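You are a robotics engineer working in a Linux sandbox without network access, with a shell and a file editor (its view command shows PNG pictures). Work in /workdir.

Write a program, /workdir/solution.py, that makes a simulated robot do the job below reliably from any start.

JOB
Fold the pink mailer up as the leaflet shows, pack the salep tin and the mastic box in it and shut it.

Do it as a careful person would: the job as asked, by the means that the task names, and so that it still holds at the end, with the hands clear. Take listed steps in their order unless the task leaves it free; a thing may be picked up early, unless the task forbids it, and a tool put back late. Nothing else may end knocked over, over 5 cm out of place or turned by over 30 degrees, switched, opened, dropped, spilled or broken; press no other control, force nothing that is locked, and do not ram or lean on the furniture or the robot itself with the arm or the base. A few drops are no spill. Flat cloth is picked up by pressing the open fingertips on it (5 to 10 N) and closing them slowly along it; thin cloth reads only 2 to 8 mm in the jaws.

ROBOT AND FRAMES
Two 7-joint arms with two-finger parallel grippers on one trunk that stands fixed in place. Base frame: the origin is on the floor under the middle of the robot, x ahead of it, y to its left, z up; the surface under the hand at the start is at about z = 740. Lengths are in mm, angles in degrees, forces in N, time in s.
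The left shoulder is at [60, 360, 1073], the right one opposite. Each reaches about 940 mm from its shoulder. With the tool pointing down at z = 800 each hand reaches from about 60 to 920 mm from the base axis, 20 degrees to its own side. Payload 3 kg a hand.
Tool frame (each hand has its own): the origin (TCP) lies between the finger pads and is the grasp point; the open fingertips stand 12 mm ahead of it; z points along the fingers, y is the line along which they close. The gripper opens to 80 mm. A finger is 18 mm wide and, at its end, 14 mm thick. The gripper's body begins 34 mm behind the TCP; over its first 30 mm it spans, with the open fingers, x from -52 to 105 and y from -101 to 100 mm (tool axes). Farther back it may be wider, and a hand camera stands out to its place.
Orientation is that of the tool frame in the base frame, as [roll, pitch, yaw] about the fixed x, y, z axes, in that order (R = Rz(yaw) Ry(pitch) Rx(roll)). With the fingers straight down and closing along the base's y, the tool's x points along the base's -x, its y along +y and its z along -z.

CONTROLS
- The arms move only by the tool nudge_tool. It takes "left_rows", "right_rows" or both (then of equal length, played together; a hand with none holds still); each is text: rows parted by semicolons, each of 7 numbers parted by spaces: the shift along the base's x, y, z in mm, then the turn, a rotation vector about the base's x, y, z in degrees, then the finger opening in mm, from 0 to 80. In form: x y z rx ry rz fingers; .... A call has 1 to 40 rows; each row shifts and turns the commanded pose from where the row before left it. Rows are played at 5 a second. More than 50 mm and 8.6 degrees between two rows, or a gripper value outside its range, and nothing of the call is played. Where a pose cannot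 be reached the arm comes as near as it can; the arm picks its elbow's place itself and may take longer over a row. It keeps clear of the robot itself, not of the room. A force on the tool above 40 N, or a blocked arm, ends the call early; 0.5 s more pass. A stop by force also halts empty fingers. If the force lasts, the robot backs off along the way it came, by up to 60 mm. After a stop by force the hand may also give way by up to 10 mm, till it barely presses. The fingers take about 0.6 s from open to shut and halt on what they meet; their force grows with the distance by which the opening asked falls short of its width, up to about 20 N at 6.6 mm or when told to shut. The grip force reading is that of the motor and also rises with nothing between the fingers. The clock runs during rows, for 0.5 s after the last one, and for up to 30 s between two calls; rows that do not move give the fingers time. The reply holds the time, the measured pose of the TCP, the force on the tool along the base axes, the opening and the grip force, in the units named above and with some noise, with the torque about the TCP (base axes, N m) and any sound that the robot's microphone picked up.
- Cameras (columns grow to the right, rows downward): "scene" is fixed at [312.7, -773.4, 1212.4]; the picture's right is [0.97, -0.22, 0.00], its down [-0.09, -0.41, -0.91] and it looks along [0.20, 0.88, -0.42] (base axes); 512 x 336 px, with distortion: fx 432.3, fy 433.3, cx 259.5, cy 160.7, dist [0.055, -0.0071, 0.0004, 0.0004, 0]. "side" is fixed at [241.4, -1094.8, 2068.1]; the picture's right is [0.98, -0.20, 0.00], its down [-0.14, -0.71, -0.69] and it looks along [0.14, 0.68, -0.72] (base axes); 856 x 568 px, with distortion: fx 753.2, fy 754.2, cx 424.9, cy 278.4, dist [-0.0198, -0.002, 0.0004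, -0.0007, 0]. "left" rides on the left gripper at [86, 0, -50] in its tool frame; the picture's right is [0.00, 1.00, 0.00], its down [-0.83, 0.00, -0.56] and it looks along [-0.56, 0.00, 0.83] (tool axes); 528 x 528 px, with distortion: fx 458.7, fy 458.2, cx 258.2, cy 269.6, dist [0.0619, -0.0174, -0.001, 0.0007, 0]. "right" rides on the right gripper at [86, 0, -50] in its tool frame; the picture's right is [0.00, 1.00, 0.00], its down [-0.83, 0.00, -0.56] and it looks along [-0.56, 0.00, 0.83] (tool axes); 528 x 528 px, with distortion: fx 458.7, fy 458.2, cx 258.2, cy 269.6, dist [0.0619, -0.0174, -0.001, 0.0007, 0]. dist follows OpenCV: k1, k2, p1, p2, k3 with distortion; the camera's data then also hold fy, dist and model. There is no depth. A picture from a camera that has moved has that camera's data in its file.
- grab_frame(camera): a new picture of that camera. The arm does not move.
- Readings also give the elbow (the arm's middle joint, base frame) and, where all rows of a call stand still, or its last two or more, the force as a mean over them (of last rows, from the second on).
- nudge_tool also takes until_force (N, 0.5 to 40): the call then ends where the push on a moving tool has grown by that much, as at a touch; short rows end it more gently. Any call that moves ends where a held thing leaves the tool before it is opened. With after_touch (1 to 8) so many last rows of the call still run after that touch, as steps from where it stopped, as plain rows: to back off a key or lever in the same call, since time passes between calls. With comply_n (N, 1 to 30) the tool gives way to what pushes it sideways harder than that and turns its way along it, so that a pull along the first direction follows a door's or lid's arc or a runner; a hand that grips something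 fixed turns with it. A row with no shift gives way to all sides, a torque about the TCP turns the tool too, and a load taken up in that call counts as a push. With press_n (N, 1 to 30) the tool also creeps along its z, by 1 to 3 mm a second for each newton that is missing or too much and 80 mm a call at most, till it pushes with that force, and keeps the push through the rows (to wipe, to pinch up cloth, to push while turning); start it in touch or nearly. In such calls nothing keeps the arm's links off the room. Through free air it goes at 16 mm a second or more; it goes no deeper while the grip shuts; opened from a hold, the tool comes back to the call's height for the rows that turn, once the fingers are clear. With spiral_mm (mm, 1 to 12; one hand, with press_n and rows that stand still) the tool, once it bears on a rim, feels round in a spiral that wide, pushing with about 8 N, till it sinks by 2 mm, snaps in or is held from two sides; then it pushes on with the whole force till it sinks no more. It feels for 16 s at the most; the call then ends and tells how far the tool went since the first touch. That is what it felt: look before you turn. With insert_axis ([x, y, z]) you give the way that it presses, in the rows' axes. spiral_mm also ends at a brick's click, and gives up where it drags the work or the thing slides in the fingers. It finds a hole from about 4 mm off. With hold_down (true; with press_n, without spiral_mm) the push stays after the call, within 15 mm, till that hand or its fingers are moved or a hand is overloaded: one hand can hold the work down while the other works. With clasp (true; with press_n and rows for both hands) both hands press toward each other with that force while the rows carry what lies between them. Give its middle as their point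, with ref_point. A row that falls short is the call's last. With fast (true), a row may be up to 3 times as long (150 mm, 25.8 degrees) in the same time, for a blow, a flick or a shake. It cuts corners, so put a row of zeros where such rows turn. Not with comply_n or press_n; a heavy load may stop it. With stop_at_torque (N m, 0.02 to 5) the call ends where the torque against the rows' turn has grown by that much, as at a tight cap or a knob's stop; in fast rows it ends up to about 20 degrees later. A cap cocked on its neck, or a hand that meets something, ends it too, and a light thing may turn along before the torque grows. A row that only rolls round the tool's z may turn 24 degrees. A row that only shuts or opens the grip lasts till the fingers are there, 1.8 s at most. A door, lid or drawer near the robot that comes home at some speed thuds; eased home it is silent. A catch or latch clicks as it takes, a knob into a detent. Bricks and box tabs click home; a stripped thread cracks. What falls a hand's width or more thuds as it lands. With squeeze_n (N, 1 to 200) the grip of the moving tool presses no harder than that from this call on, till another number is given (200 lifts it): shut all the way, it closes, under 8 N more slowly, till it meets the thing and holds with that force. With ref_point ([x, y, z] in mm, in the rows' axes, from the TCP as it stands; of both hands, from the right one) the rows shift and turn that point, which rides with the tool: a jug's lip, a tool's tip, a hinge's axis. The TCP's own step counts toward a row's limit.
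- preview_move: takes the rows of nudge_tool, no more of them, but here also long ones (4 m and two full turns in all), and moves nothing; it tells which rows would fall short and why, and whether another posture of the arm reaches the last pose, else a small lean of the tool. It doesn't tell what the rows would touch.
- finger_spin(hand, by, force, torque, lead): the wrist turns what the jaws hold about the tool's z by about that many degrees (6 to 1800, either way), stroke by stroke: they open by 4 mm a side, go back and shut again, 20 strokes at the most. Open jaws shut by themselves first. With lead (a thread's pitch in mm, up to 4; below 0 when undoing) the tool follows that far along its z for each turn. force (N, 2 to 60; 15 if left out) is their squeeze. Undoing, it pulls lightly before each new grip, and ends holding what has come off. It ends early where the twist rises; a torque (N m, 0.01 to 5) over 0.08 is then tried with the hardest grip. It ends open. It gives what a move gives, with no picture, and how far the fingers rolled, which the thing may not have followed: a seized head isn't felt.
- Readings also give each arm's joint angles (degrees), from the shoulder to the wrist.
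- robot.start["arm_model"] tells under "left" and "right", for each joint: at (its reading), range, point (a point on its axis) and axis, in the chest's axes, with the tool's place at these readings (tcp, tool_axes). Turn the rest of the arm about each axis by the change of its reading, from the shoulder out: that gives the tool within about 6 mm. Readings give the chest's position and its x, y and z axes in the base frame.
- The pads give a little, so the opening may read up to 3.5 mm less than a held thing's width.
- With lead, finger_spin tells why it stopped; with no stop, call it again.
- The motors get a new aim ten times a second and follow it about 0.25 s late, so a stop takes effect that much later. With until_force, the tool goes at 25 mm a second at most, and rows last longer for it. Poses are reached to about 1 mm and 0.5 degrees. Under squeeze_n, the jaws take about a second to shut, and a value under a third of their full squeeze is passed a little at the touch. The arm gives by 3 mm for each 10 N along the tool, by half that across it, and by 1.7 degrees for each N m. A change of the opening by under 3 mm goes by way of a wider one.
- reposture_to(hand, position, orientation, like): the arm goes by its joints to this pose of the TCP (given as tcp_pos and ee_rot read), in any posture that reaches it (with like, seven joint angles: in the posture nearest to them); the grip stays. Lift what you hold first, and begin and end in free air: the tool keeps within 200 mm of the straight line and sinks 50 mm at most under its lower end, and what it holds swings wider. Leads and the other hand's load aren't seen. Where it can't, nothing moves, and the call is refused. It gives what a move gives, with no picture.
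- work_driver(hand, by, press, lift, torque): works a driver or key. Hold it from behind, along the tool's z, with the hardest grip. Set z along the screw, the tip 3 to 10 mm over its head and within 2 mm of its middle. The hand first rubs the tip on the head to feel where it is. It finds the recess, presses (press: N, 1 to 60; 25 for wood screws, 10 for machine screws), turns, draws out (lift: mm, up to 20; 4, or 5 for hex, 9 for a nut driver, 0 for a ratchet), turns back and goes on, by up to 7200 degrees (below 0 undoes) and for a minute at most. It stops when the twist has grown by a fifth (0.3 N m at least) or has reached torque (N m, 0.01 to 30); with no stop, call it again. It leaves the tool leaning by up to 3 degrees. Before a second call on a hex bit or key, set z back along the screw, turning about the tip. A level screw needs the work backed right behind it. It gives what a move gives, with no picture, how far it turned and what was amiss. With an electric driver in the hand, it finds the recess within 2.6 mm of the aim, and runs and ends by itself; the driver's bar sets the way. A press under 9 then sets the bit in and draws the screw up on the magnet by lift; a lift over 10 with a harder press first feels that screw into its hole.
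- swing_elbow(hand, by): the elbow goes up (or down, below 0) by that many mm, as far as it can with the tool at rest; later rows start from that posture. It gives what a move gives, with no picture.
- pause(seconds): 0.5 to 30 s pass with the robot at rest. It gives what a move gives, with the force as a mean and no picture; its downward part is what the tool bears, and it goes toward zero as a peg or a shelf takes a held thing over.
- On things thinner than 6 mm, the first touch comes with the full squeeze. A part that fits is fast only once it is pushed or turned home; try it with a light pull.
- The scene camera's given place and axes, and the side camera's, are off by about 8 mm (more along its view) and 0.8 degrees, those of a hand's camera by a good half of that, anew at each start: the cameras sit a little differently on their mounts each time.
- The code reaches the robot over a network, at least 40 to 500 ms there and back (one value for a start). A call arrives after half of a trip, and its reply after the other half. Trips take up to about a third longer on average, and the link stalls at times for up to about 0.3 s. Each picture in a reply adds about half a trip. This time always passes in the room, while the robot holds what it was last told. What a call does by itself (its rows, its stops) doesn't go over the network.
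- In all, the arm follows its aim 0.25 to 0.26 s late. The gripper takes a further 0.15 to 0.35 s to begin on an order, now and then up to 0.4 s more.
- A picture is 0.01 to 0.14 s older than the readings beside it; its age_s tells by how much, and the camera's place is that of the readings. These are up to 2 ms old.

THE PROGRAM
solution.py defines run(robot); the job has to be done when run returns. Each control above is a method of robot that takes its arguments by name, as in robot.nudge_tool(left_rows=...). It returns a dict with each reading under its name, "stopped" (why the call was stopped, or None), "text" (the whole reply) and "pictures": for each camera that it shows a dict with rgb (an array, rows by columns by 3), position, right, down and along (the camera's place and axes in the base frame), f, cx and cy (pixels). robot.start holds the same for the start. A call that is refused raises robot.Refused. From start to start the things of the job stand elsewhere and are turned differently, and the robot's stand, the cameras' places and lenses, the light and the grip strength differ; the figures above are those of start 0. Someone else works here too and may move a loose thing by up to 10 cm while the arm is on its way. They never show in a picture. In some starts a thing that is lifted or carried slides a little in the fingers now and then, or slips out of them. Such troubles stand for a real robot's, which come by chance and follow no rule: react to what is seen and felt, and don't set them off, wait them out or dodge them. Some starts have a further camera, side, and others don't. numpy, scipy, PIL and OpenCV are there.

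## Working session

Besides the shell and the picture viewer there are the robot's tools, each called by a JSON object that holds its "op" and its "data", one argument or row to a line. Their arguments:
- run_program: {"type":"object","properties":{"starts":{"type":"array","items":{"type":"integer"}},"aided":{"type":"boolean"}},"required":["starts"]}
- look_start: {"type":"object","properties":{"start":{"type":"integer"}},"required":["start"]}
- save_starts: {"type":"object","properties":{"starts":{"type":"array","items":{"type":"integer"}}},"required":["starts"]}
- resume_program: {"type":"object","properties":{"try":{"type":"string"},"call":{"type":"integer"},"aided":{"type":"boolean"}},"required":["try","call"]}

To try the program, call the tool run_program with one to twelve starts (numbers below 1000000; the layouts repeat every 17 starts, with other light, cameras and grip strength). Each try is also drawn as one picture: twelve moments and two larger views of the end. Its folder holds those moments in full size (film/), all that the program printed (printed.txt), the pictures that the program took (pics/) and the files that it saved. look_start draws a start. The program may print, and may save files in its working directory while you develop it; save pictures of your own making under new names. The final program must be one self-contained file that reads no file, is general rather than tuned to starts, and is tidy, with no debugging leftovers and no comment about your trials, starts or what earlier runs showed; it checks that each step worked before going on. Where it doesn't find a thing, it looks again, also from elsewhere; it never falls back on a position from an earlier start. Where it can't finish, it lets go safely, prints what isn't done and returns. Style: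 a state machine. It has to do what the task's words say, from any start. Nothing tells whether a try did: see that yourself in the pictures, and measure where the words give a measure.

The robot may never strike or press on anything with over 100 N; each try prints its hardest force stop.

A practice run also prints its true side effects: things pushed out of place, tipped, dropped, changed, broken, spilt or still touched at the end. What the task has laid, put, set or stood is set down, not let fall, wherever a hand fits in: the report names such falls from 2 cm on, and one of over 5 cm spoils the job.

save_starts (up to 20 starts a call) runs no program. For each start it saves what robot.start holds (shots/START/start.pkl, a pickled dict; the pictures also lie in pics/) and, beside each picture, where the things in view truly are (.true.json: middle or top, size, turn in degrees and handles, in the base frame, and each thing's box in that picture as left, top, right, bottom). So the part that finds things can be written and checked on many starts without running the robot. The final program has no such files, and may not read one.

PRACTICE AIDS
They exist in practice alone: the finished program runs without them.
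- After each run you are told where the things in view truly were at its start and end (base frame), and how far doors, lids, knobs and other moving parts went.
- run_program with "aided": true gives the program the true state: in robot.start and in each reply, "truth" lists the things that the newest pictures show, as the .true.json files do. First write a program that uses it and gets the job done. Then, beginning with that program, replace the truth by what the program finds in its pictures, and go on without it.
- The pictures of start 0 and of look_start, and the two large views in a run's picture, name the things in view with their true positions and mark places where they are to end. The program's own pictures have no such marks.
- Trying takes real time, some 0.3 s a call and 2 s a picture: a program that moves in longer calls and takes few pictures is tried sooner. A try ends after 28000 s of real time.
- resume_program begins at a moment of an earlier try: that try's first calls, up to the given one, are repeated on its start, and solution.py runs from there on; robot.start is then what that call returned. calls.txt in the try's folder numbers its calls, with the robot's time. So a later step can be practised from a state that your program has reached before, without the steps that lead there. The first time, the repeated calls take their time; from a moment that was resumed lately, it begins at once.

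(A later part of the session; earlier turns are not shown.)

```bash
cd /workdir; ls; ls src dev; wc -l src/*.py dev/*.py; cat a.sh
```

```text
__pycache__
a.sh
b.sh
d.sh
dd.sh
dev
dry.py
dry2.py
gaps.py
l.sh
m.py
pics
runs
shots
solution.py
src
start0
t1.py
t10.py
t2.py
t3.py
t4.py
t5.py
t6.py
t7.py
t8.py
t9.py
dev:
aid.py
core.py
dbg.py
e1.py
e2.py
e3.py
e4.py
e5.py
e6.py
e7.py
e8.py
e8b.py
e9.py
j1.py
j2.py
j3.py
j4.py
job.py
k.py
lib.py
model.py
s1.py
s2.py
s3.py
search.py
vis.py
x1.py
x2.py
x3.py
x4.py
x5.py
x6.py
y1.py
y2.py

src:
a_base.py
b_model.py
c_arms.py
d_job.py
   122 src/a_base.py
    12 src/b_model.py
   142 src/c_arms.py
   699 src/d_job.py
    58 dev/aid.py
   156 dev/core.py
    44 dev/dbg.py
    16 dev/e1.py
    30 dev/e2.py
    13 dev/e3.py
    33 dev/e4.py
    40 dev/e5.py
    36 dev/e6.py
    34 dev/e7.py
    35 dev/e8.py
    31 dev/e8b.py
    24 dev/e9.py
   123 dev/j1.py
   122 dev/j2.py
    46 dev/j3.py
    54 dev/j4.py
   313 dev/job.py
    34 dev/k.py
    85 dev/lib.py
   165 dev/model.py
    57 dev/s1.py
    43 dev/s2.py
    65 dev/s3.py
    36 dev/search.py
    16 dev/vis.py
    13 dev/x1.py
     8 dev/x2.py
    19 dev/x3.py
     4 dev/x4.py
     9 dev/x5.py
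     4 dev/x6.py
     2 dev/y1.py
     4 dev/y2.py
  2747 total
#!/bin/bash
# a.sh files: program with the development hooks
cd /workdir; cat src/*.py dev/dbg.py dev/aid.py "$@" > solution.py; python3 -m py_compile solution.py
```

```bash
cd /workdir; cat src/a_base.py src/b_model.py src/c_arms.py
```

```text
"""Folds the pink mailer up, packs the salep tin and the mastic box in it and shuts the lid.

Lengths are in mm, angles in degrees, forces in N. The hand cameras find everything: a jointed model of each
thing is fitted to its coloured outline. A state machine runs the steps and looks at the result of each.
"""
import re
from collections import Counter
from dataclasses import dataclass, field, replace
from functools import cached_property

import cv2
import numpy as np
from scipy.spatial.transform import Rotation

TABLE = 740.0
LEFT, RIGHT = -1, 1
NAME = {LEFT: 'left', RIGHT: 'right'}


class Setback(Exception):
    """A step did not come off."""


def require(condition, otherwise):
    if not condition:
        raise Setback(otherwise)


# ---------------------------------------------------------------------------------------------- geometry

def vec(*v):
    return np.array(v, float)


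def sin(a):
    return np.sin(np.radians(a))


def cos(a):
    return np.cos(np.radians(a))


def heading(x, y):
    return np.degrees(np.arctan2(y, x))


def wrap(a, middle=0.0):
    return (a - middle + 180) % 360 - 180 + middle


def sweep(start, end, steps):
    return np.linspace(start, end, steps + 1)[1:]


UPRIGHT = Rotation.from_euler('x', 180, degrees=True)


def attitude(az, lean, tilt):
    """The camera's side of the hand faces az; the fingers point towards it by lean and to its left by tilt."""
    return Rotation.from_euler('ZYX', [az, -lean, tilt], degrees=True) * UPRIGHT


@dataclass(frozen=True)
class Pose:
    """A pose of the tool and, unless it is to stay as it is, the opening of its fingers."""
    p: np.ndarray
    az: float
    lean: float = 0.0
    tilt: float = 0.0
    grip: float = None

    @property
    def R(self):
        return attitude(self.az, self.lean, self.tilt)

    def moved(self, d):
        return replace(self, p=self.p + d)

    def up(self, dz):
        return self.moved(vec(0, 0, dz))

    def drawn_back(self, d):
        return self.moved(self.R.apply([0, 0, -d]))

    def opened(self, grip):
        return replace(self, grip=grip)

    def flipped(self):
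        """The same places for the fingers, with the camera on the other side."""
        return replace(self, az=self.az + 180, lean=-self.lean, tilt=-self.tilt)


@dataclass(frozen=True)
class Frame:
    """A place on the table. In the mailer's, x runs along the long side of its floor and y towards the lid."""
    x: float
    y: float
    yaw: float

    def along(self, x, y, z=0.0):
        return vec(x * cos(self.yaw) - y * sin(self.yaw), x * sin(self.yaw) + y * cos(self.yaw), z)

    def point(self, x, y, z=0.0):
        return vec(self.x, self.y, TABLE) + self.along(x, y, z)

    def local(self, p):
        return Frame(0, 0, -self.yaw).along(*(p - vec(self.x, self.y, TABLE)))

    def turned(self, by):
        return replace(self, yaw=self.yaw + by)

    def towards(self, other, k):
        return Frame(self.x + k * (other.x - self.x), self.y + k * (other.y - self.y),
                     self.yaw + k * wrap(other.yaw - self.yaw))

    def pose(self, side, at, az, lean=0.0, tilt=0.0, grip=None, ref=(0, 0, 0)):
        """The pose that brings the tool's point ref to at; written for the right, mirrored for the left."""
        pose = Pose(self.point(side * at[0], at[1], at[2]), self.yaw + (az if side == RIGHT else 180 - az),
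                    lean, side * tilt, grip)
        return pose.moved(-pose.R.apply(vec(ref[0], side * ref[1], ref[2])))


# ---------------------------------------------------------------------------------------------- the things

CARD = 3.0
SKIN = CARD / 2
HALF_X, HALF_Y = 88.3, 56.6
FRONT, BACK, LID, TUCK = 57.6, 57.8, 109.8, 51.3
SIDE, ROLL, STRIP = 58.1, 6.7, 120.2
EAR_X, WING_X = 85.0, 77.0
ITEM_HEIGHT = 17.0
GRIP_HEIGHT = 17.0


# ---------------------------------------------------------------------------------------------- arms

DOWN = [0, 0, -1]
TIP, FINGER = 12.4, 14.0
INNER_EDGE, OUTER_EDGE = (-9, 0, TIP), (9, 0, TIP)
ELBOW_UP = (0, 0, 0, 135, 0, 45, -90)
ELBOW_IN = (90, 70, -97, 132, 73, 84, -134)
ELBOW_OUT = (-80, 30, 90, 135, -38, 52, -58)


def rest(side):
    return Pose(vec(540, -330 * side, TABLE + 230), -90 * side)


class Arms:
    """Moves the hands along ways (lists of poses) and keeps track of what they were last told."""

    def __init__(self, robot):
        self.robot = robot
        self.reply = robot.start
        self.holding = {}
        self.aim = {side: self.measured(side).opened(float(np.clip(round(self.opening(side)), 0, 80)))
                    for side in NAME}

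    def read(self, side, what):
        return np.array(self.reply[f'{NAME[side]}_{what}'], float)

    def force(self, side):
        return self.read(side, 'force')

    def opening(self, side):
        return float(self.read(side, 'opening'))

    def measured(self, side):
        turn = Rotation.from_euler('xyz', self.read(side, 'ee_rot'), degrees=True) * UPRIGHT.inv()
        az, pitch, tilt = turn.as_euler('ZYX', degrees=True)
        return Pose(self.read(side, 'tcp_pos'), wrap(az, -120 * side), -pitch, tilt)

    def picture(self, side):
        return self.robot.grab_frame(camera=NAME[side])['pictures'][NAME[side]]

    def wait(self, seconds):
        self.reply = self.robot.pause(seconds=seconds)

    def rows(self, side, way, step, turn):
        """The rows that lead along a way, the number of the pose that each heads for, and the last pose."""
        here, rows, targets = self.aim[side], [], []
        for k, goal in enumerate(way):
            goal = replace(goal, az=wrap(goal.az, -120 * side), grip=here.grip if goal.grip is None else goal.grip)
            shift = goal.p - here.p
            angles = vec(here.az, here.lean, here.tilt)
            swing = vec(goal.az, goal.lean, goal.tilt) - angles
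            n = int(max(1, np.ceil(max(np.linalg.norm(shift) / step, np.abs(swing).sum() / turn) - 1e-6)))
            for i in range(n):
                before, after = attitude(*angles + swing * i / n), attitude(*angles + swing * (i + 1) / n)
                rows.append([*shift / n, *(after * before.inv()).as_rotvec(degrees=True), goal.grip])
                targets.append(k)
            here = goal
        return rows, targets, here

    def move(self, ways, step=45.0, turn=8.0, wait=0, **options):
        """Plays a way for each hand named, then wait rows at rest. Gives what is left of the ways after a stop."""
        plans = {side: self.rows(side, way, step, turn) for side, way in ways.items()}
        n = max(len(rows) for rows, _, _ in plans.values()) + wait
        for rows, targets, end in plans.values():
            targets += targets[-1:] * (n - len(rows))
            rows += [[0] * 6 + [end.grip]] * (n - len(rows))
        for i in range(0, n, 40):
            text = {f'{NAME[side]}_rows': ';'.join(' '.join(f'{v:.3f}' for v in row) for row in rows[i:i + 40])
                    for side, (rows, _, _) in plans.items()}
            self.reply = self.robot.nudge_tool(**text, **options)
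            if self.reply['stopped']:
                row = re.search(r'stopped in row (\d+)', self.reply['text'])
                row = min(i + (int(row[1]) - 1 if row else 0), n - 1)
                for side in NAME:
                    self.aim[side] = self.measured(side).opened(
                        plans[side][0][row][6] if side in plans else self.aim[side].grip)
                return {side: ways[side][targets[row]:] for side, (_, targets, _) in plans.items()}
        for side, (_, _, end) in plans.items():
            self.aim[side] = end.up(self.measured(side).p[2] - end.p[2]) if 'press_n' in options else end
        return {}

    def go(self, ways, **options):
        """Moves to the end of the ways, and goes on after a stop unless a free hand has run into something."""
        for _ in range(4):
            ways = self.move(ways, **options)
            if not ways:
                return
            side = LEFT if '(left hand)' in self.reply['text'] else RIGHT
            if 'force on the tool passed' in self.reply['text'] and side not in self.holding:
                break
            for holder, push in self.holding.items():
                if holder not in ways:
                    self.bear(holder, push)
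        raise Setback('a hand met something in its way')

    def grip(self, side, opening, wait=2, **options):
        self.go({side: [self.aim[side].opened(opening)]}, wait=wait, **options)

    def bear(self, side, push, tries=9):
        """Edges on until the hand pushes with the given force."""
        for _ in range(tries):
            miss = push + self.force(side)
            if np.linalg.norm(miss) < 1.5 + 0.05 * np.linalg.norm(push):
                return
            shift = 0.35 * miss
            self.move({side: [self.aim[side].moved(shift * min(1, 4 / np.linalg.norm(shift)))]}, step=1.5, wait=3)

    def hold(self, side, pose, force, sideways=0):
        """Comes down on the card at pose and stays pressed on it."""
        self.holding[side] = vec(0, 0, -force) + sideways
        self.go({side: [pose.up(z) for z in (17, 10, 6, 4, 2)]}, step=8, wait=3)
        self.bear(side, self.holding[side])
        require(abs(self.measured(side).p[2] - pose.p[2]) < 8, 'the card is not where the hand was to hold it')

    def touch(self, side, pose):
        """Sets the fingertips lightly on the table at pose."""
        self.go({side: [pose.up(z) for z in (13, 6, 3, 1, -0.5)]}, step=12, wait=3)
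        for _ in range(6):
            if self.force(side)[2] > 1.5:
                return
            self.go({side: [self.aim[side].up(-1)]}, wait=3)

    def let_go(self, side):
        """Takes a holding hand off the card, up and outwards."""
        at, out = self.aim[side], vec(0, -side, 0)
        self.go({side: [at.up(12), at.up(35).moved(30 * out), at.up(70).moved(130 * out)]})
        del self.holding[side]

    def way_home(self, side):
        x, y, z = self.aim[side].p
        return [replace(self.aim[side], p=vec(x, (y + rest(side).p[1]) / 2, max(z, TABLE + 150))), rest(side)]

    def settle(self, side, posture=ELBOW_UP):
        """Brings the hand to its resting place and the arm into the given posture."""
        home = rest(side)
        self.go({side: self.way_home(side)})
        if np.abs(self.read(side, 'joint angles') - posture)[[1, 4]].max() > 10:
            self.reply = self.robot.reposture_to(hand=NAME[side], position=home.p.tolist(), like=list(posture),
                                                 orientation=home.R.as_euler('xyz', degrees=True).tolist())
```

```bash
cd /workdir; cat src/d_job.py
```

```text
# ---------------------------------------------------------------------------------------------- the job

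def rim(crease, radius, angle, y=0.0):
    """A point on the underside of a flap that has come up by angle about its crease in the table's plane."""
    return (crease + radius * cos(angle) + SKIN * sin(angle), y, SKIN + radius * sin(angle) - SKIN * cos(angle))


class Job:
    """The steps. Each looks at its result and raises Setback if that is not as it should be.

    The lead hand is the one on the lid's side of the blank once that lies across the robot. Steps that are done on
    both sides of the mailer take which: 1 for the side of the lead hand, -1 for the other.
    """

    def __init__(self, robot):
        self.arms = Arms(robot)
        self.eyes = Eyes()
        self.mailer, self.tin, self.mastic = make_mailer(), make_tin(), make_mastic()
        self.lead = None
        self.flat_place = None

    @property
    def box(self):
        return self.mailer.frame

    @property
    def across(self):
        """The mailer's frame, turned so that x runs towards the front wall and the lid, one for each hand."""
        return self.box.turned(90 * self.lead)

    def angle(self, *hinges):
        return sum(self.mailer.angles[hinge] for hinge in hinges)

    # ------------------------------------------------------------------ looking

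    def views_from(self, poses):
        self.arms.go({side: [pose.opened(80)] for side, pose in poses.items()}, wait=1)
        return [self.eyes.view(side, self.arms.picture(side), self.arms.measured(side), self.arms.measured(-side))
                for side in poses]

    def seek(self, *things):
        """Looks over the table from one place after another until the things are found."""
        missing = list(things)
        for x, y, lean in ((540, 260, 0), (540, 400, 22), (680, 240, 10), (420, 240, 10), (680, 420, 22), (420, 420, 22)):
            views = self.views_from({side: Pose(vec(x, -y * side, TABLE + 330), -90 * side, lean) for side in NAME})
            missing = [thing for thing in missing if not self.eyes.find(thing, views)]
            if not missing:
                return
        raise Setback(f'the {missing[0].name} is nowhere to be seen')

    def vantage(self, side, ahead=0.0, height=230.0, az=-90.0, lean=0.0):
        x, y, _ = self.box.point(0, 80 if self.angle('back') < 45 else 10)
        return Frame(x, y, -90).pose(side, (170, ahead, height), az + 90, lean)

    def look(self, sides=None):
        """Measures the mailer anew with the hands that are free, and from other places if that fails."""
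        arms = self.arms
        sides = sides or [side for side in NAME if side not in arms.holding]
        arms.go({side: arms.way_home(side) for side in sides})
        for ahead, height in ((0, 230), (-60, 280), (0, 330)):
            views = self.views_from({side: self.vantage(side, ahead, height) for side in sides})
            if self.eyes.follow(self.mailer, views):
                return
        raise Setback('the mailer cannot be made out')

    def retreat(self):
        """Takes both hands straight up, away from whatever they were at, and to their resting places."""
        arms = self.arms
        arms.holding.clear()
        for side in NAME:
            arms.move({side: [arms.aim[side].opened(max(arms.aim[side].grip, 30))]}, wait=2, squeeze_n=200)
            arms.move({side: [arms.aim[side].drawn_back(15), arms.aim[side].drawn_back(50).up(20)]}, step=15)
            arms.settle(side)

    # ------------------------------------------------------------------ making room

    def survey(self):
        self.seek(self.mailer, self.tin, self.mastic)
        self.lead = RIGHT if cos(self.box.yaw) < 0 else LEFT
        self.flat_place = Frame(float(np.clip(self.box.x, 530, 600)), 50 * self.lead, 90 + 90 * self.lead)

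    def in_the_way(self, x, y):
        """Whether an item at this place would lie where the blank is turned or the hands work."""
        frames = [self.box.towards(self.flat_place, k) for k in np.linspace(0, 1, 11)]
        corners = np.array([frame.point(*c)[:2] for frame in frames for c in self.mailer.flat_corners])
        return np.hypot(x - self.flat_place.x, y) < 370 or np.linalg.norm(corners - (x, y), axis=1).min() < 65

    def pick(self, item, az_wanted):
        """Takes an item from the table. Gives the hand and the pose in which it was gripped."""
        arms, side = self.arms, item.side

        def above(z):
            az = min((item.frame.yaw, item.frame.yaw + 180), key=lambda a: abs(wrap(a + az_wanted * side)))
            return Pose(item.frame.point(0, 0, z) + max(0, z - 70) / 2 * vec(cos(az), sin(az), 0), az, grip=80)

        arms.go({-side: arms.way_home(-side)})
        for z in (170, 70, 70, 70):
            before = item.frame
            view, = self.views_from({side: above(z)})
            if not self.eyes.follow(item, [view]):
                self.seek(item)
                raise Setback(f'the {item.name} was not where it had been')
            if z < 100 and np.linalg.norm(item.frame.point(0, 0) - before.point(0, 0)) < 8:
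                break
        grasp = above(GRIP_HEIGHT)
        arms.go({side: [above(36)]})
        require(not arms.move({side: [grasp]}, step=5, until_force=8), f'a finger came down on the {item.name}')
        arms.grip(side, 0, wait=4)
        require(self.has(side, item), f'the fingers missed the {item.name}')
        return side, grasp.opened(0)

    def has(self, side, item):
        return abs(self.arms.opening(side) - item.width + 1.5) < 4

    def carry(self, side, item, way, **options):
        self.arms.go({side: way}, **options)
        require(self.has(side, item), f'the {item.name} slipped out of the fingers')

    def set_down(self, side, pose):
        """Lowers what the hand holds until it stands on the table at pose, and lets go."""
        arms = self.arms
        arms.go({side: [pose.up(12)]}, step=30)
        arms.move({side: [pose.up(0.5)]}, step=4, wait=1, until_force=4)
        arms.grip(side, 80, wait=3)
        arms.go({side: [arms.aim[side].up(120)]})

    def clear(self):
        """Moves the two items to the sides if they lie in the way."""
        for item in (self.tin, self.mastic):
            if self.in_the_way(item.frame.x, item.frame.y):
                x = self.flat_place.x
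                y = next((y for y in -item.side * np.arange(380, 540, 20) if not self.in_the_way(x, y)),
                         -540 * item.side)
                side, grasp = self.pick(item, 90)
                spot = Pose(vec(x, y, grasp.p[2]), 0 if cos(grasp.az) > 0 else 180, grip=0)
                self.carry(side, item, [grasp.up(18), spot.up(18)], step=30, wait=1)
                self.set_down(side, spot)
                item.frame = Frame(x, y, spot.az)
                self.arms.settle(side)

    def turn(self):
        """Slides the blank under two fingertips until it lies across the robot."""
        arms, goal = self.arms, self.flat_place
        for _ in range(4):
            self.look()
            start = self.box
            if abs(wrap(goal.yaw - start.yaw)) < 10 and abs(goal.x - start.x) < 25 and abs(goal.y - start.y) < 40:
                return
            spot = max(((x, y) for x in (-112, 112) for y in (-55, 55)),
                       key=lambda p: min(frame.along(*p)[1] for frame in (start, goal)))

            def at(k, side):
                frame = start.towards(goal, k)
                out = -side * frame.along(*spot)
                return Pose(frame.point(0, 0, CARD + TIP) + out, heading(*out[:2]), grip=0)

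            arms.go({side: [at(0, side).up(120)] for side in NAME})
            arms.go({side: [at(0, side).up(z) for z in (15, 6, 2)] for side in NAME}, step=25, wait=2)
            arms.move({side: [arms.aim[side]] for side in NAME}, wait=5, press_n=5, insert_axis=DOWN)
            length = max(sum(np.linalg.norm(at(k + 0.1, side).p - at(k, side).p) for k in np.arange(0, 1.1, 0.1))
                         for side in NAME)
            arms.go({side: [at(k, side).up(arms.aim[side].p[2] - at(k, side).p[2])
                            for k in sweep(0, 1.12, int(length / 3) + 1)] for side in NAME},
                    press_n=5, insert_axis=DOWN)
            arms.go({side: [arms.aim[side].up(z) for z in (4, 25, 110)] for side in NAME})
            self.mailer.frame = goal
        raise Setback('the blank does not come round')

    def calibrate(self):
        """Finds how the cameras sit on the hands, from views of the flat blank from several directions."""
        views = []
        for place in ((-70, 230, -165, 0), (0, 170, -90, 15), (70, 230, -20, 0), (0, 230, -90, 0)):
            views += self.views_from({side: self.vantage(side, *place) for side in NAME})
        require(self.eyes.calibrate(self.mailer, views), 'the views of the blank do not agree')
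        for side in NAME:
            self.arms.settle(side)

    # ------------------------------------------------------------------ front and back

    def pry(self, side, pose_at, radius, force, inward):
        """With a finger on the table beside the card's edge, presses against that edge.

        Gives how far from the expected place the edge was felt, and how far the arm gives under the force.
        """
        arms = self.arms
        arms.go({side: [arms.aim[side].moved(4.5 * inward)]}, step=2, wait=3)
        arms.bear(side, force * inward + vec(0, 0, -0.5), tries=7)
        require(-arms.force(side) @ inward > 0.6 * force, 'the finger found no edge')
        error = (arms.measured(side).p - pose_at(0, radius).p) @ inward
        give = (arms.aim[side].p - arms.measured(side).p) @ inward
        return inward * (min(error, 0) + max(error - 1, 0)), give

    def lift_flap(self, side, hinge, crease, radius):
        """Brings a flap of the flat blank up by its edge, far enough for a finger to get under it."""
        arms = self.arms
        for force in (8.5, 9.5, 10.5):
            if self.angle(hinge) > 16:
                return
            frame = self.across
            inward = frame.along(-side, 0)

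            def edge(a, r):
                return frame.pose(side, rim(crease, r, a, 24), 90, 0, np.interp(a, (16, 52), (-1, 18)), 0,
                                  ref=(0, -FINGER, TIP))

            beside = edge(0, radius + 5)
            hold = frame.pose(-side, (88 - crease, 8, 0), 0, -27, grip=80, ref=OUTER_EDGE)
            self.mailer.expect({hinge: 24})
            arms.go({side: [beside.up(110)]})
            arms.go({-side: [hold.up(110)]})
            arms.go({side: [beside.up(25)], -side: [hold.up(25)]}, wait=1)
            arms.touch(side, beside)
            arms.hold(-side, hold, 18, -3.5 * inward)
            error, give = self.pry(side, edge, radius, force, inward)
            arms.go({side: [edge(a, radius - np.interp(a, (40, 60), (give, 10))).moved(error)
                            for a in sweep(0, 60, 15)]}, wait=1)
            arms.go({side: [edge(50, radius - 6), edge(40, radius + 2), edge(40, radius + 22)]}, step=15)
            arms.go({-side: [hold.up(4), hold.up(30)]}, step=15)
            arms.holding.clear()
            self.look()
        require(self.angle(hinge) > 16, f'the {hinge} does not come up')

    def crease_wall(self, side, frame, target):
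        """Presses the wall under the fingertips down to the target angle, so that it springs back to upright."""
        arms, inward = self.arms, frame.along(-side, 0)
        for _ in range(14):
            pose, force = arms.measured(side), arms.force(side)
            x, _, z = frame.local(pose.p + pose.R.apply(INNER_EDGE))
            u, w = side * x - HALF_Y, z - SKIN
            angle = heading(u, w) + np.degrees(SKIN / np.hypot(u, w))
            if angle > target - 0.7:
                break
            down = np.clip(min(0.8 * (target - angle), 0.5 * (17 - force[2])), 0, 4)
            shift = vec(0, 0, -down) + 0.4 * (0.3 * force[2] + 1 + force @ inward) * inward
            arms.go({side: [arms.aim[side].moved(shift)]}, step=2.5, wait=7)
        arms.go({side: [arms.aim[side].up(0.4 * max(0, force[2] - 8))]}, wait=25)

    def push_over(self, side, crease, radius, held_at, start, end, target=None):
        """Gets under a lifted flap and turns it over, while the other hand holds the blank."""
        arms, frame = self.arms, self.across
        inward = frame.along(-side, 0)

        def under(a, r=radius - 10, lean=-25):
            return frame.pose(side, rim(crease, r, a), 0, lean, grip=30, ref=INNER_EDGE)

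        hold = frame.pose(-side, (held_at - crease, 0, 0), 0, -25, grip=70, ref=OUTER_EDGE)
        beside = under(start, radius - 8).moved(-20 * inward)
        arms.go({side: [beside.up(40).moved(-15 * inward)], -side: [hold.up(100), hold.up(25)]})
        arms.go({side: [beside]}, wait=1)
        arms.hold(-side, hold, 16, -2 * inward)
        arms.go({side: [under(a) for a in np.linspace(start, end, 20)]}, step=8, wait=2)
        if target:
            self.crease_wall(side, frame, target)
        back = [under(a, lean=-20) for a in sweep(end, end / 2 - 5, 4)]
        arms.go({side: back + [back[-1].up(50).moved(-20 * inward)]}, step=18)
        arms.go({-side: [hold.up(z) for z in (4, 30, 100)]})
        arms.holding.clear()

    def fold_front(self):
        self.lift_flap(-self.lead, 'front', HALF_Y, FRONT)
        self.mailer.expect({'front': 88}, {('front ear', side): -10 for side in NAME})
        self.push_over(-self.lead, HALF_Y, FRONT, 125, 24, 136, target=149)
        self.look()
        require(self.angle('front') > 78, 'the front wall does not stay up')

    def bend_tuck(self):
        """Bends the tuck flap up: it is the handle by which the lid and the back wall are raised."""
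        self.lift_flap(self.lead, 'tuck', HALF_Y + BACK + LID, TUCK)
        self.mailer.expect({'tuck': 60})
        self.push_over(self.lead, HALF_Y + BACK + LID, TUCK, 95, 21, 120)
        self.look()
        require(self.angle('tuck') > 48, 'the tuck flap does not stay up')

    def raise_back(self):
        """Turns the blank by the tuck flap until the lid points away, then swings the lid and the back wall up."""
        arms, side, start = self.arms, self.lead, self.box
        goal = Frame(float(np.clip(self.flat_place.x - 70, 490, 530)), -60 * side, 270)

        def pinch(frame, back, flap, grip=0):
            y, z = vec(HALF_Y, SKIN) + (BACK + LID) * vec(cos(back), sin(back)) + (TUCK - 3.6) * vec(cos(flap), sin(flap))
            return frame.turned(90 * side).pose(side, (y, 28, z), 90, 0, 90 - flap, grip).flipped()

        def flap_at(back):
            return np.interp(back, (0, 80, 142), (92, 92, 120))

        arms.settle(-side)
        flap = self.angle('tuck') + 6
        arms.go({side: [pinch(start, 0, flap, 40).drawn_back(45)]})
        arms.go({side: [pinch(start, 0, flap, 40)]}, step=15, wait=1)
        arms.grip(side, 0, wait=3)
        require(arms.opening(side) > 1.5, 'the fingers missed the tuck flap')
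< truncated lines 292-410 >
...es not stay in')

    def raise_strip(self, side):
        """Lifts the strip of a side by its end until a finger gets under it, and stands it up."""
        arms, box = self.arms, self.box

        def end(a, r, tilt, lean=0, grip=0, depth=0):
            return box.pose(side, rim(HALF_X, r, a), -90, lean, tilt, grip, ref=(0, grip / 2 + FINGER, TIP - depth))

        def under(a, r):
            return end(a, r, np.interp(a, (6, 30), (-4, -25)), np.interp(a, (30, 60), (0, -12)), depth=9).moved(error)

        beside = end(0, STRIP + 5, 1)
        arms.go({side: [beside.up(60), beside.up(25)]}, wait=1)
        arms.touch(side, beside)
        error, give = self.pry(side, lambda a, r: end(a, r, 1), STRIP, 5, box.along(-side, 0))
        arms.go({side: [end(a, STRIP - give - a / 20, np.interp(a, (6, 25), (1, -15))).moved(error)
                        for a in sweep(0, 42, 14)]}, wait=1)
        arms.go({side: [end(42, STRIP + 12, -15), under(20, STRIP + 14), under(6, STRIP + 10)]}, step=15, wait=2)
        arms.go({side: [under(a, STRIP - 4) for a in np.interp(range(19), (0, 6, 12, 18), (6, 20, 40, 65))]},
                step=8, wait=1)
        arms.go({side: [end(a, STRIP - 16, -15, -12, 40) for a in np.linspace(70, 92, 6)]}, step=8, wait=1)

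    def roll_in(self, side):
        """Rolls the upper half of the standing strip over the ears and down inside them."""
        arms, box = self.arms, self.box

        def over(a, r, grip, tilt, corner):
            top = vec(HALF_X, SIDE + SKIN) + ROLL * vec(-sin(a / 2), cos(a / 2))
            x, z = top + r * vec(-sin(a), cos(a)) + SKIN * vec(cos(a), sin(a))
            return box.pose(side, (x, 0, z), -90, -12, tilt, grip, ref=(0, grip / 2 + corner, TIP))

        def down(a):
            return over(a, np.interp(a, (80, 120), (38, 43)), np.interp(a, (90, 115, 140, 160), (66, 54, 42, 28)),
                        np.interp(a, (110, 155), (-12, 0)), 0)

        arms.go({side: [over(a, 42, 66, -12, FINGER) for a in sweep(0, 80, 10)]}, step=8, wait=1)
        arms.go({side: [down(a) for a in sweep(80, 110, 5)]}, step=8, wait=1)
        arms.let_go(-side)
        for start, end in ((110, 140), (140, 160)):
            arms.go({side: [down(a) for a in sweep(start, end, 5)]}, step=8, wait=1)

    def latch(self, side):
        """Squeezes the two walls of a side together until the tabs sit in their slots. Tells whether they do."""
        arms = self.arms

        def astride(z, grip=0, tilt=0):
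            return self.box.pose(side, (85 - np.interp(grip, (12, 30), (0, 7)), 0, z), -90, -12, tilt, grip)

        arms.go({side: [astride(35, 30, 8), astride(33, 28, 16)]}, wait=2)
        for _ in range(3):
            arms.move({side: [astride(32, tilt=16)]}, wait=6, squeeze_n=200)
            arms.move({side: [astride(35)]}, turn=4, wait=4)
            if arms.opening(side) < 11:
                break
            arms.move({side: [astride(35)]}, wait=4, squeeze_n=5)
            arms.move({side: [astride(32, tilt=16)]}, turn=4, wait=1)
        arms.move({side: [astride(35)]}, wait=4, squeeze_n=6)
        for z in (33, 30, 27, 24, 21):
            arms.move({side: [astride(z)]}, wait=4)
            if arms.force(side)[2] > 22:
                break
        arms.move({side: [arms.aim[side].opened(70)]}, wait=3, squeeze_n=200)
        arms.go({side: [astride(50).opened(70), astride(110).opened(70)]})

    def fold_side(self, which):
        side = which * self.lead
        self.get_ready(side, ELBOW_IN)
        self.mailer.expect({('outer', side): 90, ('top', side): 90, ('inner', side): 90},
                           {('front ear', side): 90, ('back ear', side): 90, 'front': 86, 'back': 85})
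        self.raise_strip(side)
        self.roll_in(side)
        self.latch(side)
        self.look()
        require(self.angle(('outer', side)) > 82, 'the tabs of a side wall are not in their slots')

    def lid_hinge(self):
        """Where the lid's crease lies, as y and z in the mailer's frame."""
        return vec(HALF_Y, SKIN) + BACK * vec(cos(self.angle('back')), sin(self.angle('back')))

    def fold_wing(self, which):
        """Sweeps a wing of the upright lid forward and pinches it against the lid."""
        arms, side = self.arms, which * self.lead
        self.get_ready(side, ELBOW_UP)
        box, out = self.box, self.box.along(45 * side, 0)
        lid_y = self.lid_hinge()[0] + 46 * cos(self.angle('back', 'lid'))

        def wing(a):
            r, corner = np.interp(a, (70, 100), (37, 31)), np.interp(a, (70, 100), (FINGER, 0))
            at = (WING_X + r * cos(a) + SKIN * sin(a), lid_y - r * sin(a) + SKIN * cos(a), np.interp(a, (50, 100), (102, 112)))
            return box.pose(side, at, 0, -66, grip=36, ref=(-9, 18 + corner, TIP))

        gap = CARD + 30 * sin(156)
        pinch = box.pose(side, (WING_X + 30 * cos(156), lid_y + SKIN - gap / 2, 112), 0, -66, grip=36, ref=INNER_EDGE)
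        self.mailer.expect({('wing', side): 89, 'back': 89, 'lid': 0})
        arms.go({side: [wing(-14).moved(2 * out).up(60), wing(-14).moved(out), wing(-14)]}, step=35)
        arms.go({side: [wing(a) for a in sweep(-14, 125, 21)]}, step=8, wait=1)
        arms.go({side: [pinch]}, step=5, wait=1)
        arms.grip(side, gap, wait=28)
        arms.grip(side, 36)
        arms.go({side: [wing(a) for a in (125, 110, 95, 80)] + [wing(80).moved(out)]}, step=12)
        self.look()
        require(self.angle(('wing', side)) > 78, 'a wing does not stay in')

    def fold_tuck(self):
        """Takes the tuck flap from above and bends it forward against the lid."""
        arms, side = self.arms, -self.lead
        self.get_ready(side, ELBOW_OUT)
        box, hinge, upright = self.box, self.lid_hinge(), self.angle('back', 'lid')

        def pinch(lid, flap, grip=0):
            y, z = hinge + LID * vec(cos(lid), sin(lid)) + (TUCK - 8) * vec(cos(flap), sin(flap))
            return box.pose(side, (0, y, z), 0, 0, flap - 90, grip)

        flap = upright + self.angle('tuck')
        ready = pinch(upright, flap, 50)
        self.mailer.expect({'back': 84, 'lid': -17, 'tuck': 50})
        arms.go({side: [ready.drawn_back(45).moved(box.along(150 * side, 0)), ready.drawn_back(45)]})
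        arms.go({side: [ready]}, step=15, wait=1)
        arms.grip(side, 0, wait=3)
        require(arms.opening(side) > 1.5, 'the fingers missed the tuck flap')
        arms.go({side: [pinch(upright + k * (40 - upright), flap + k * (148 - flap)) for k in sweep(0, 1, 14)]},
                step=15, wait=1)
        arms.wait(5)
        arms.go({side: [pinch(40 + 28 * k, 148 - 28 * k) for k in sweep(0, 1, 5)]}, step=15, wait=1)
        arms.grip(side, 50)
        at = arms.aim[side]
        arms.go({side: [at.drawn_back(45), replace(at, tilt=0).up(70).moved(box.along(150 * side, -20))]})
        arms.let_go(-side)
        arms.settle(side)
        self.look()
        require(self.angle('tuck') > 35, 'the tuck flap does not stay bent')

    # ------------------------------------------------------------------ packing and shutting

    def is_inside(self, item):
        x, y, _ = self.box.local(item.frame.point(0, 0))
        return abs(x) < HALF_X and abs(y) < HALF_Y

    def stow(self, side, item, grasp, x, height):
        """Carries the item in over the side wall, in front of the wing, and sets it down across the floor."""
        arms = self.arms

        def at(x, y, z):
            return self.box.pose(side, (x, y, z), -90)

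        self.carry(side, item, [grasp.up(18), at(215, -30, 36)], step=30, wait=1)
        self.look([-side])
        self.carry(side, item, [at(215, -30, 95), at(x, -25, 95), at(x, 2, 85)], step=30, wait=1)
        item.frame, item.floor = Frame(*arms.aim[side].p[:2], arms.aim[side].az), 85 - GRIP_HEIGHT
        self.eyes.follow(item, [self.eyes.view(side, arms.picture(side), arms.measured(side), arms.measured(-side))])
        y = 4.5 - self.box.local(item.frame.point(0, 0))[1] + self.box.local(arms.measured(side).p)[1]
        item.floor = CARD
        arms.move({side: [at(x, y, 85), at(x, y, height)]}, step=6, wait=1, until_force=8)
        require(arms.measured(side).p[2] < TABLE + 45, f'the {item.name} does not go in')
        arms.grip(side, item.width + 6, wait=4)
        arms.go({side: [at(x, y, 48)]}, step=8)
        item.frame = Frame(*at(x, 4, 0).p[:2], arms.aim[side].az)
        return at

    def pack(self, first):
        """Packs an item. The first is pushed on towards the side wall to make room for the second."""
        arms, item = self.arms, self.tin if first else self.mastic
        side, grasp = self.pick(item, 150)
        at = self.stow(side, item, grasp, *((17, 30) if first else (21, 23 + GRIP_HEIGHT - 6.5)))
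        if first:
            x = 17 - item.width / 2 - 18
            arms.go({side: [at(x, 3, 48).opened(0), at(x, 3, 29.5)]}, step=10, wait=2)
            arms.go({side: [at(x + 23, 3, 29.5), at(x + 19, 3, 29.5)]}, step=4, wait=2)
            item.frame = Frame(*at(35, 4, 0).p[:2], item.frame.yaw)
        arms.go({side: [at(0, 0, 60), at(0, -30, 100), at(220, -30, 130)]})
        self.look()
        self.eyes.follow(item, self.views_from({hand: self.vantage(hand, -40, 230, -90, 12) for hand in NAME}))
        require(self.is_inside(item), f'the {item.name} is not in the mailer')

    def shut_lid(self):
        """Pushes the lid over with the rear finger while the front finger bends the tuck flap and steers it in."""
        arms, side = self.arms, self.lead
        self.get_ready(side, ELBOW_UP)
        box, hinge = self.box, vec(HALF_Y - 1, BACK + SKIN)

        def push(lid, from_end, tilt, grip):
            y, z = hinge + (LID - from_end) * vec(cos(lid), sin(lid)) + SKIN * vec(sin(lid), -cos(lid))
            return box.pose(side, (0, y, z), 0, 0, tilt, grip, ref=(0, -grip / 2, TIP))

        def cradle(lid, tuck, on_tuck, grip):
            """As push, with the front fingertip on the tuck flap, on_tuck from its crease."""
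            under = on_tuck * sin(tuck) - SKIN * cos(tuck) + SKIN
            behind = np.sqrt(grip ** 2 - under ** 2)
            from_end = behind - on_tuck * cos(tuck) - SKIN * sin(tuck)
            return lid, from_end, lid - 180 + heading(behind, under), grip

        def through(*marks, steps):
            return [np.array([np.interp(k, range(len(marks)), column) for column in zip(*marks)])
                    for k in sweep(0, len(marks) - 1, steps)]

        start, tuck = self.angle('back', 'lid') - 10, self.angle('tuck')
        ready = push(start, 15, -28, 80)
        self.mailer.expect({'back': 90, 'lid': 91, 'tuck': 88})
        arms.go({side: [ready.up(70).moved(box.along(120 * side, -40)), ready.up(60).moved(box.along(0, 5)), ready]},
                step=25, wait=1)
        arms.go({side: [push(*mark, 80) for mark in through((start, 15, -28), (90, 22, -28), (132, 36, -26), steps=18)]},
                step=8, wait=1)
        for mark in through((132, tuck - 6, 43, 76), (136, 114, 41, 55), steps=6):
            arms.go({side: [push(*cradle(*mark))]}, step=4, wait=1)
        for a, b in (((136, 114, 41), (149, 116, 39)), ((149, 116, 39), (158, 114, 29)), ((158, 114, 29), (166, 106, 15))):
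            arms.go({side: [push(*cradle(*mark, 55)) for mark in through(a, b, steps=5)]}, step=4, wait=1)
        arms.go({side: [push(*mark, 55) for mark in through(cradle(166, 106, 15, 55)[:3], (168, 45, -20), (170, 28, -20), steps=10)]},
                step=4, wait=1)
        for lid in range(172, 192, 2):
            arms.go({side: [push(lid, 28, -15, 55)]}, step=4, wait=3)
            if arms.force(side)[2] > (9 if lid > 177 else 6):
                break
        arms.wait(8)
        arms.go({side: [arms.aim[side].up(8), arms.aim[side].up(25)]}, step=3, wait=3)
        arms.go({side: [arms.aim[side].up(60)]})
        self.look()
        require(self.angle('back', 'lid') > 173, 'the lid does not stay shut')

    def inspect(self):
        for side in list(self.arms.holding):
            self.arms.let_go(side)
        self.arms.wait(5)
        self.mailer.expect({'lid': 91})
        self.look()
        require(self.angle('back', 'lid') > 173, 'the lid has come open again')
        for side in NAME:
            self.arms.settle(side)


# ---------------------------------------------------------------------------------------------- state machine

@dataclass(frozen=True)
class State:
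    task: str
    action: callable
    then: str
    after_setback: str = None
    tries: int = 3


STATES = {
    'survey': State('find the blank and the two items', Job.survey, 'clear'),
    'clear': State('move the items out of the way', Job.clear, 'turn', tries=6),
    'turn': State('turn the blank into place', Job.turn, 'calibrate'),
    'calibrate': State('calibrate the hand cameras', Job.calibrate, 'front'),
    'front': State('fold the front wall up', Job.fold_front, 'handle', tries=4),
    'handle': State('bend the tuck flap up', Job.bend_tuck, 'back', tries=4),
    'back': State('fold the back wall up', Job.raise_back, 'crease'),
    'crease': State('crease the back wall', Job.crease_back, 'first ears'),
    'first ears': State('turn the first ears in', lambda job: job.fold_ears(1), 'second ears'),
    'second ears': State('turn the other ears in', lambda job: job.fold_ears(-1), 'first side'),
    'first side': State('fold the first side wall', lambda job: job.fold_side(-1), 'second side'),
    'second side': State('fold the other side wall', lambda job: job.fold_side(1), 'first wing'),
    'first wing': State('fold the first wing', lambda job: job.fold_wing(1), 'second wing'),
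    'second wing': State('fold the other wing', lambda job: job.fold_wing(-1), 'tuck'),
    'tuck': State('fold the tuck flap', Job.fold_tuck, 'tin'),
    'tin': State('pack the salep tin', lambda job: job.pack(True), 'mastic', tries=5),
    'mastic': State('pack the mastic box', lambda job: job.pack(False), 'shut', tries=5),
    'shut': State('shut the lid', Job.shut_lid, 'inspect', tries=4),
    'inspect': State('see that the lid stays shut', Job.inspect, 'done', after_setback='shut'),
}


def work(job, refused, state='survey'):
    setbacks = Counter()
    shaken = False
    while state != 'done':
        step = STATES[state]
        try:
            if shaken and job.mailer.frame:
                job.look()
            shaken = False
            step.action(job)
            state = step.then
        except (Setback, refused) as why:
            print(f'Could not {step.task}: {why}.')
            setbacks[state] += 1
            shaken = True
            job.retreat()
            if setbacks[state] >= step.tries:
                names = list(STATES)
                print('Not done:', '; '.join(STATES[name].task for name in names[names.index(state):]) + '.')
                return
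            state = step.after_setback or state
    print('The mailer is folded, packed and shut.')


def run(robot):
    work(Job(robot), robot.Refused)
```

```bash
cd /workdir; cat dev/dbg.py dev/aid.py dev/y1.py dev/y2.py
```

```text
# ---- development only
import inspect, time
fm = lambda v: '['+' '.join('%.1f' % x for x in v)+']'
SHORT = {'front wall':'F','back wall':'B','lid':'LID','tuck flap':'T','left front ear':'lfe','right front ear':'rfe','left back ear':'lbe','right back ear':'rbe',
 'left outer wall':'lo','left wall top':'lt','left inner wall':'li','right outer wall':'ro','right wall top':'rt','right inner wall':'ri','left lid wing':'lw','right lid wing':'rw'}
class Spy:
    def __init__(s, robot):
        s.robot = robot; s.start = robot.start; s.Refused = robot.Refused; s.n = 0; s.tr = {}; s.seen = {}; s.moved = -1; s.take(robot.start); s.tag = ''; s.fake = type(robot).__name__ == 'Fake'
    def log(s, *a):
        if type(s.robot).__name__ == 'Fake': print(*a)
        else:
            with open('log.txt', 'a') as f: print(*a, file=f)
    def take(s, r):
        s.fresh = set()
        for t in r.get('truth', []): s.tr[t['name']] = t; s.fresh.add(t['name']); s.seen[t['name']] = s.n
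    def frame(s):
        m = s.tr['pink mailer']; yaw = m['yaw']
        ax = [t['axis'] for n, t in s.tr.items() if not s.fake and n in s.fresh and n.endswith(('front wall', 'back wall', 'outer wall'))]
        if ax: yaw += np.mean([0]+[(np.degrees(np.arctan2(a[1], a[0]))-yaw+45) % 90-45 for a in ax])
        return Frame(m['centre'][0], m['centre'][1], yaw)
    def expect(s, G=None, **angles):
        if type(s.robot).__name__ == "Fake": s.robot.expect(G, angles); s.take(s.robot.reply())
    def angle(s, k):
        return [s.tr.get('pink mailer '+n, {'now': 72})['now'] for n, v in SHORT.items() if v == k][0]
    def ang(s):
        m = s.tr.get('pink mailer')
        if not m: return ''
        return ' '.join('%s=%.0f' % (v, s.tr['pink mailer '+k]['now']) for k, v in SHORT.items() if 'pink mailer '+k in s.fresh and abs(s.tr['pink mailer '+k]['now']) >= 1) + \
          ' | m %d %d %d y%d t%s' % (*m.get('centre'), m.get('yaw'), m.get('tilt'))
    def __getattr__(s, name):
        def call(**kw):
            r = getattr(s.robot, name)(**kw); s.n += 1; s.take(r); out = []
            if name != 'grab_frame': s.moved = s.n-2
            fr = [f for f in inspect.stack(0)[1:] if f.function not in ('move', 'go', 'press', 'call', 'both', '<lambda>', '<listcomp>', 'grip', 'wait', 'picture')][0]
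            F = s.frame() if 'pink mailer' in s.tr else Frame(0, 0, 0)
            for h in ('left', 'right'):
                if h+'_rows' in kw or kw.get('hand') == h:
                    out.append('%s%s f%s g%.1f' % (h[0].upper(), fm(F.local(np.array(r[h+'_tcp_pos']))), fm(Frame(0,0,-F.yaw).along(*r[h+'_force'])), r[h+'_opening']))
            snd = [l[:170] for l in r['text'].split('\n') if not l.startswith(('left_', 'right_', 'chest', 'clock', 'stops so far')) and "joints allow" not in l] if name != 'grab_frame' else [kw['camera']]
            s.log('#%d %s:%d%s t=%.0f %s | %s %s' % (s.n, fr.function, fr.lineno, s.tag, r.get('clock', 0), ' '.join(out), s.ang(), ' / '.join(snd))); s.tag = ''
            if 'left_joint angles' in r and type(s.robot).__name__ != 'Fake':
                with open('q.txt', 'a') as f: print(s.n, *[v for h in ('left', 'right') for v in (*r[h+'_joint angles'], r[h+'_opening'])], file=f)
            return r
        return call
# ---- development only: truth instead of eyes
import pickle
KEYS = {'F': 'front', 'B': 'back', 'LID': 'lid', 'T': 'tuck'}
for _k, _s in (('l', LEFT), ('r', RIGHT)):
    KEYS.update({_k+'fe': ('front ear', _s), _k+'be': ('back ear', _s), _k+'o': ('outer', _s), _k+'t': ('top', _s), _k+'i': ('inner', _s), _k+'w': ('wing', _s)})
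if 'Eyes' not in globals():
    class Thing:
        def __init__(s, name, width=0): s.name = name; s.width = width; s.frame = None; s.floor = 0; s.angles = {k: 0. for k in KEYS.values()}; s.loose = {}; s.hints = {}
        @property
        def side(s): return LEFT if s.frame.y > 0 else RIGHT
        def expect(s, loose, hints={}): s.loose = dict(loose); s.hints = dict(hints)
        flat_corners = [(sx*x, y) for sx in (1, -1) for x, y in ((137, -114), (211, -39), (211, 39), (137, 96), (126, 164), (126, 201), (66, 270), (0, 275), (0, -114), (70, -114))]
    make_mailer = lambda: Thing('pink mailer'); make_tin = lambda: Thing('salep tin', 56); make_mastic = lambda: Thing('mastic box', 50)
    class Eyes: pass
class TrueEyes:
    def __init__(s, spy, job): s.spy = spy; s.job = job; s.n = 0
    def view(s, side, picture, pose, other):
        return dict(side=side, picture=picture, pose=(pose.p, pose.az, pose.lean, pose.tilt), other=(other.p, other.az, other.lean, other.tilt), truth=[s.spy.tr[n] for n in s.spy.fresh], call=s.spy.n, reply={k: v for k, v in s.job.arms.reply.items() if k.startswith(('left_', 'right_'))})
    def note(s, kind, thing, views):
        if s.spy.fake: return
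        f = thing.frame; s.n += 1
        fn = [q.function for q in inspect.stack(0)[2:] if q.function not in ('<listcomp>', 'look', '<lambda>')][0]
        rec = dict(kind=kind, step=fn, thing=thing.name, frame=f and (f.x, f.y, f.yaw), floor=thing.floor, angles=dict(thing.angles), loose=thing.loose, hints=thing.hints, truth=dict(s.spy.tr),
                   views=[{**v, 'picture': {k: w for k, w in v['picture'].items() if k != 'rgb'}} for v in views])
        with open('looks.pkl', 'ab') as o: pickle.dump(rec, o)
    def set(s, thing):
        spy = s.spy
        if thing.name != 'pink mailer':
            if thing.name not in spy.fresh and thing.frame and not spy.fake: spy.log('not seen', thing.name)
            if thing.name not in spy.tr: return False
            if spy.fake and thing.frame: return True
            t = spy.tr[thing.name]; thing.frame = Frame(t['centre'][0], t['centre'][1], t['yaw'])
            if s.job.mailer.frame: spy.log(thing.name, fm(s.job.box.local(np.array(t['centre']))), '%.1f' % wrap(t['yaw']-s.job.box.yaw), t.get('tilt'))
            return True
        thing.angles.update(thing.hints); thing.angles.update(thing.loose); thing.loose = {}; thing.hints = {}
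        if spy.fake:
            thing.frame = thing.frame or spy.frame(); return True
        thing.frame = spy.frame()
        for n, k in SHORT.items():
            if spy.seen.get('pink mailer '+n, -9) > spy.moved: thing.angles[KEYS[k]] = spy.tr['pink mailer '+n]['now']
        return True
    def find(s, thing, views):
        s.note('find', thing, views)
        return any(t['name'] == thing.name for v in views for t in v['truth']) and s.set(thing)
    def follow(s, thing, views): s.note('follow', thing, views); return s.set(thing)
    def calibrate(s, thing, views): s.note('calibrate', thing, views); return s.set(thing)
def aided_job(robot):
    spy = Spy(robot); job = Job(spy); job.eyes = TrueEyes(spy, job)
    if spy.fake: robot.job = job
    return spy, job
def resumed(robot, lead, holder=None, **angles):
    spy, job = aided_job(robot); job.lead = lead; job.flat_place = Frame(570, 0, 0)
    base = dict(F=86, B=84, LID=-17, T=50, **{k+n: 90 for k in 'lr' for n in ('fe', 'be', 'o', 't', 'i', 'w')})
    job.mailer.angles.update({KEYS[k]: v for k, v in {**base, **angles}.items()})
    job.eyes.set(job.mailer)
    if holder:
        job.arms.holding[holder] = vec(0, 0, -14) + job.box.along(-2*holder, 0); job.arms.bear(holder, job.arms.holding[holder])
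    return spy, job
def run(robot):
    spy, job = aided_job(robot); work(job, robot.Refused)
def run(robot):
    spy, job = resumed(robot, RIGHT, LEFT)
    try: job.shut_lid()
    except Setback as e: print(e)
```

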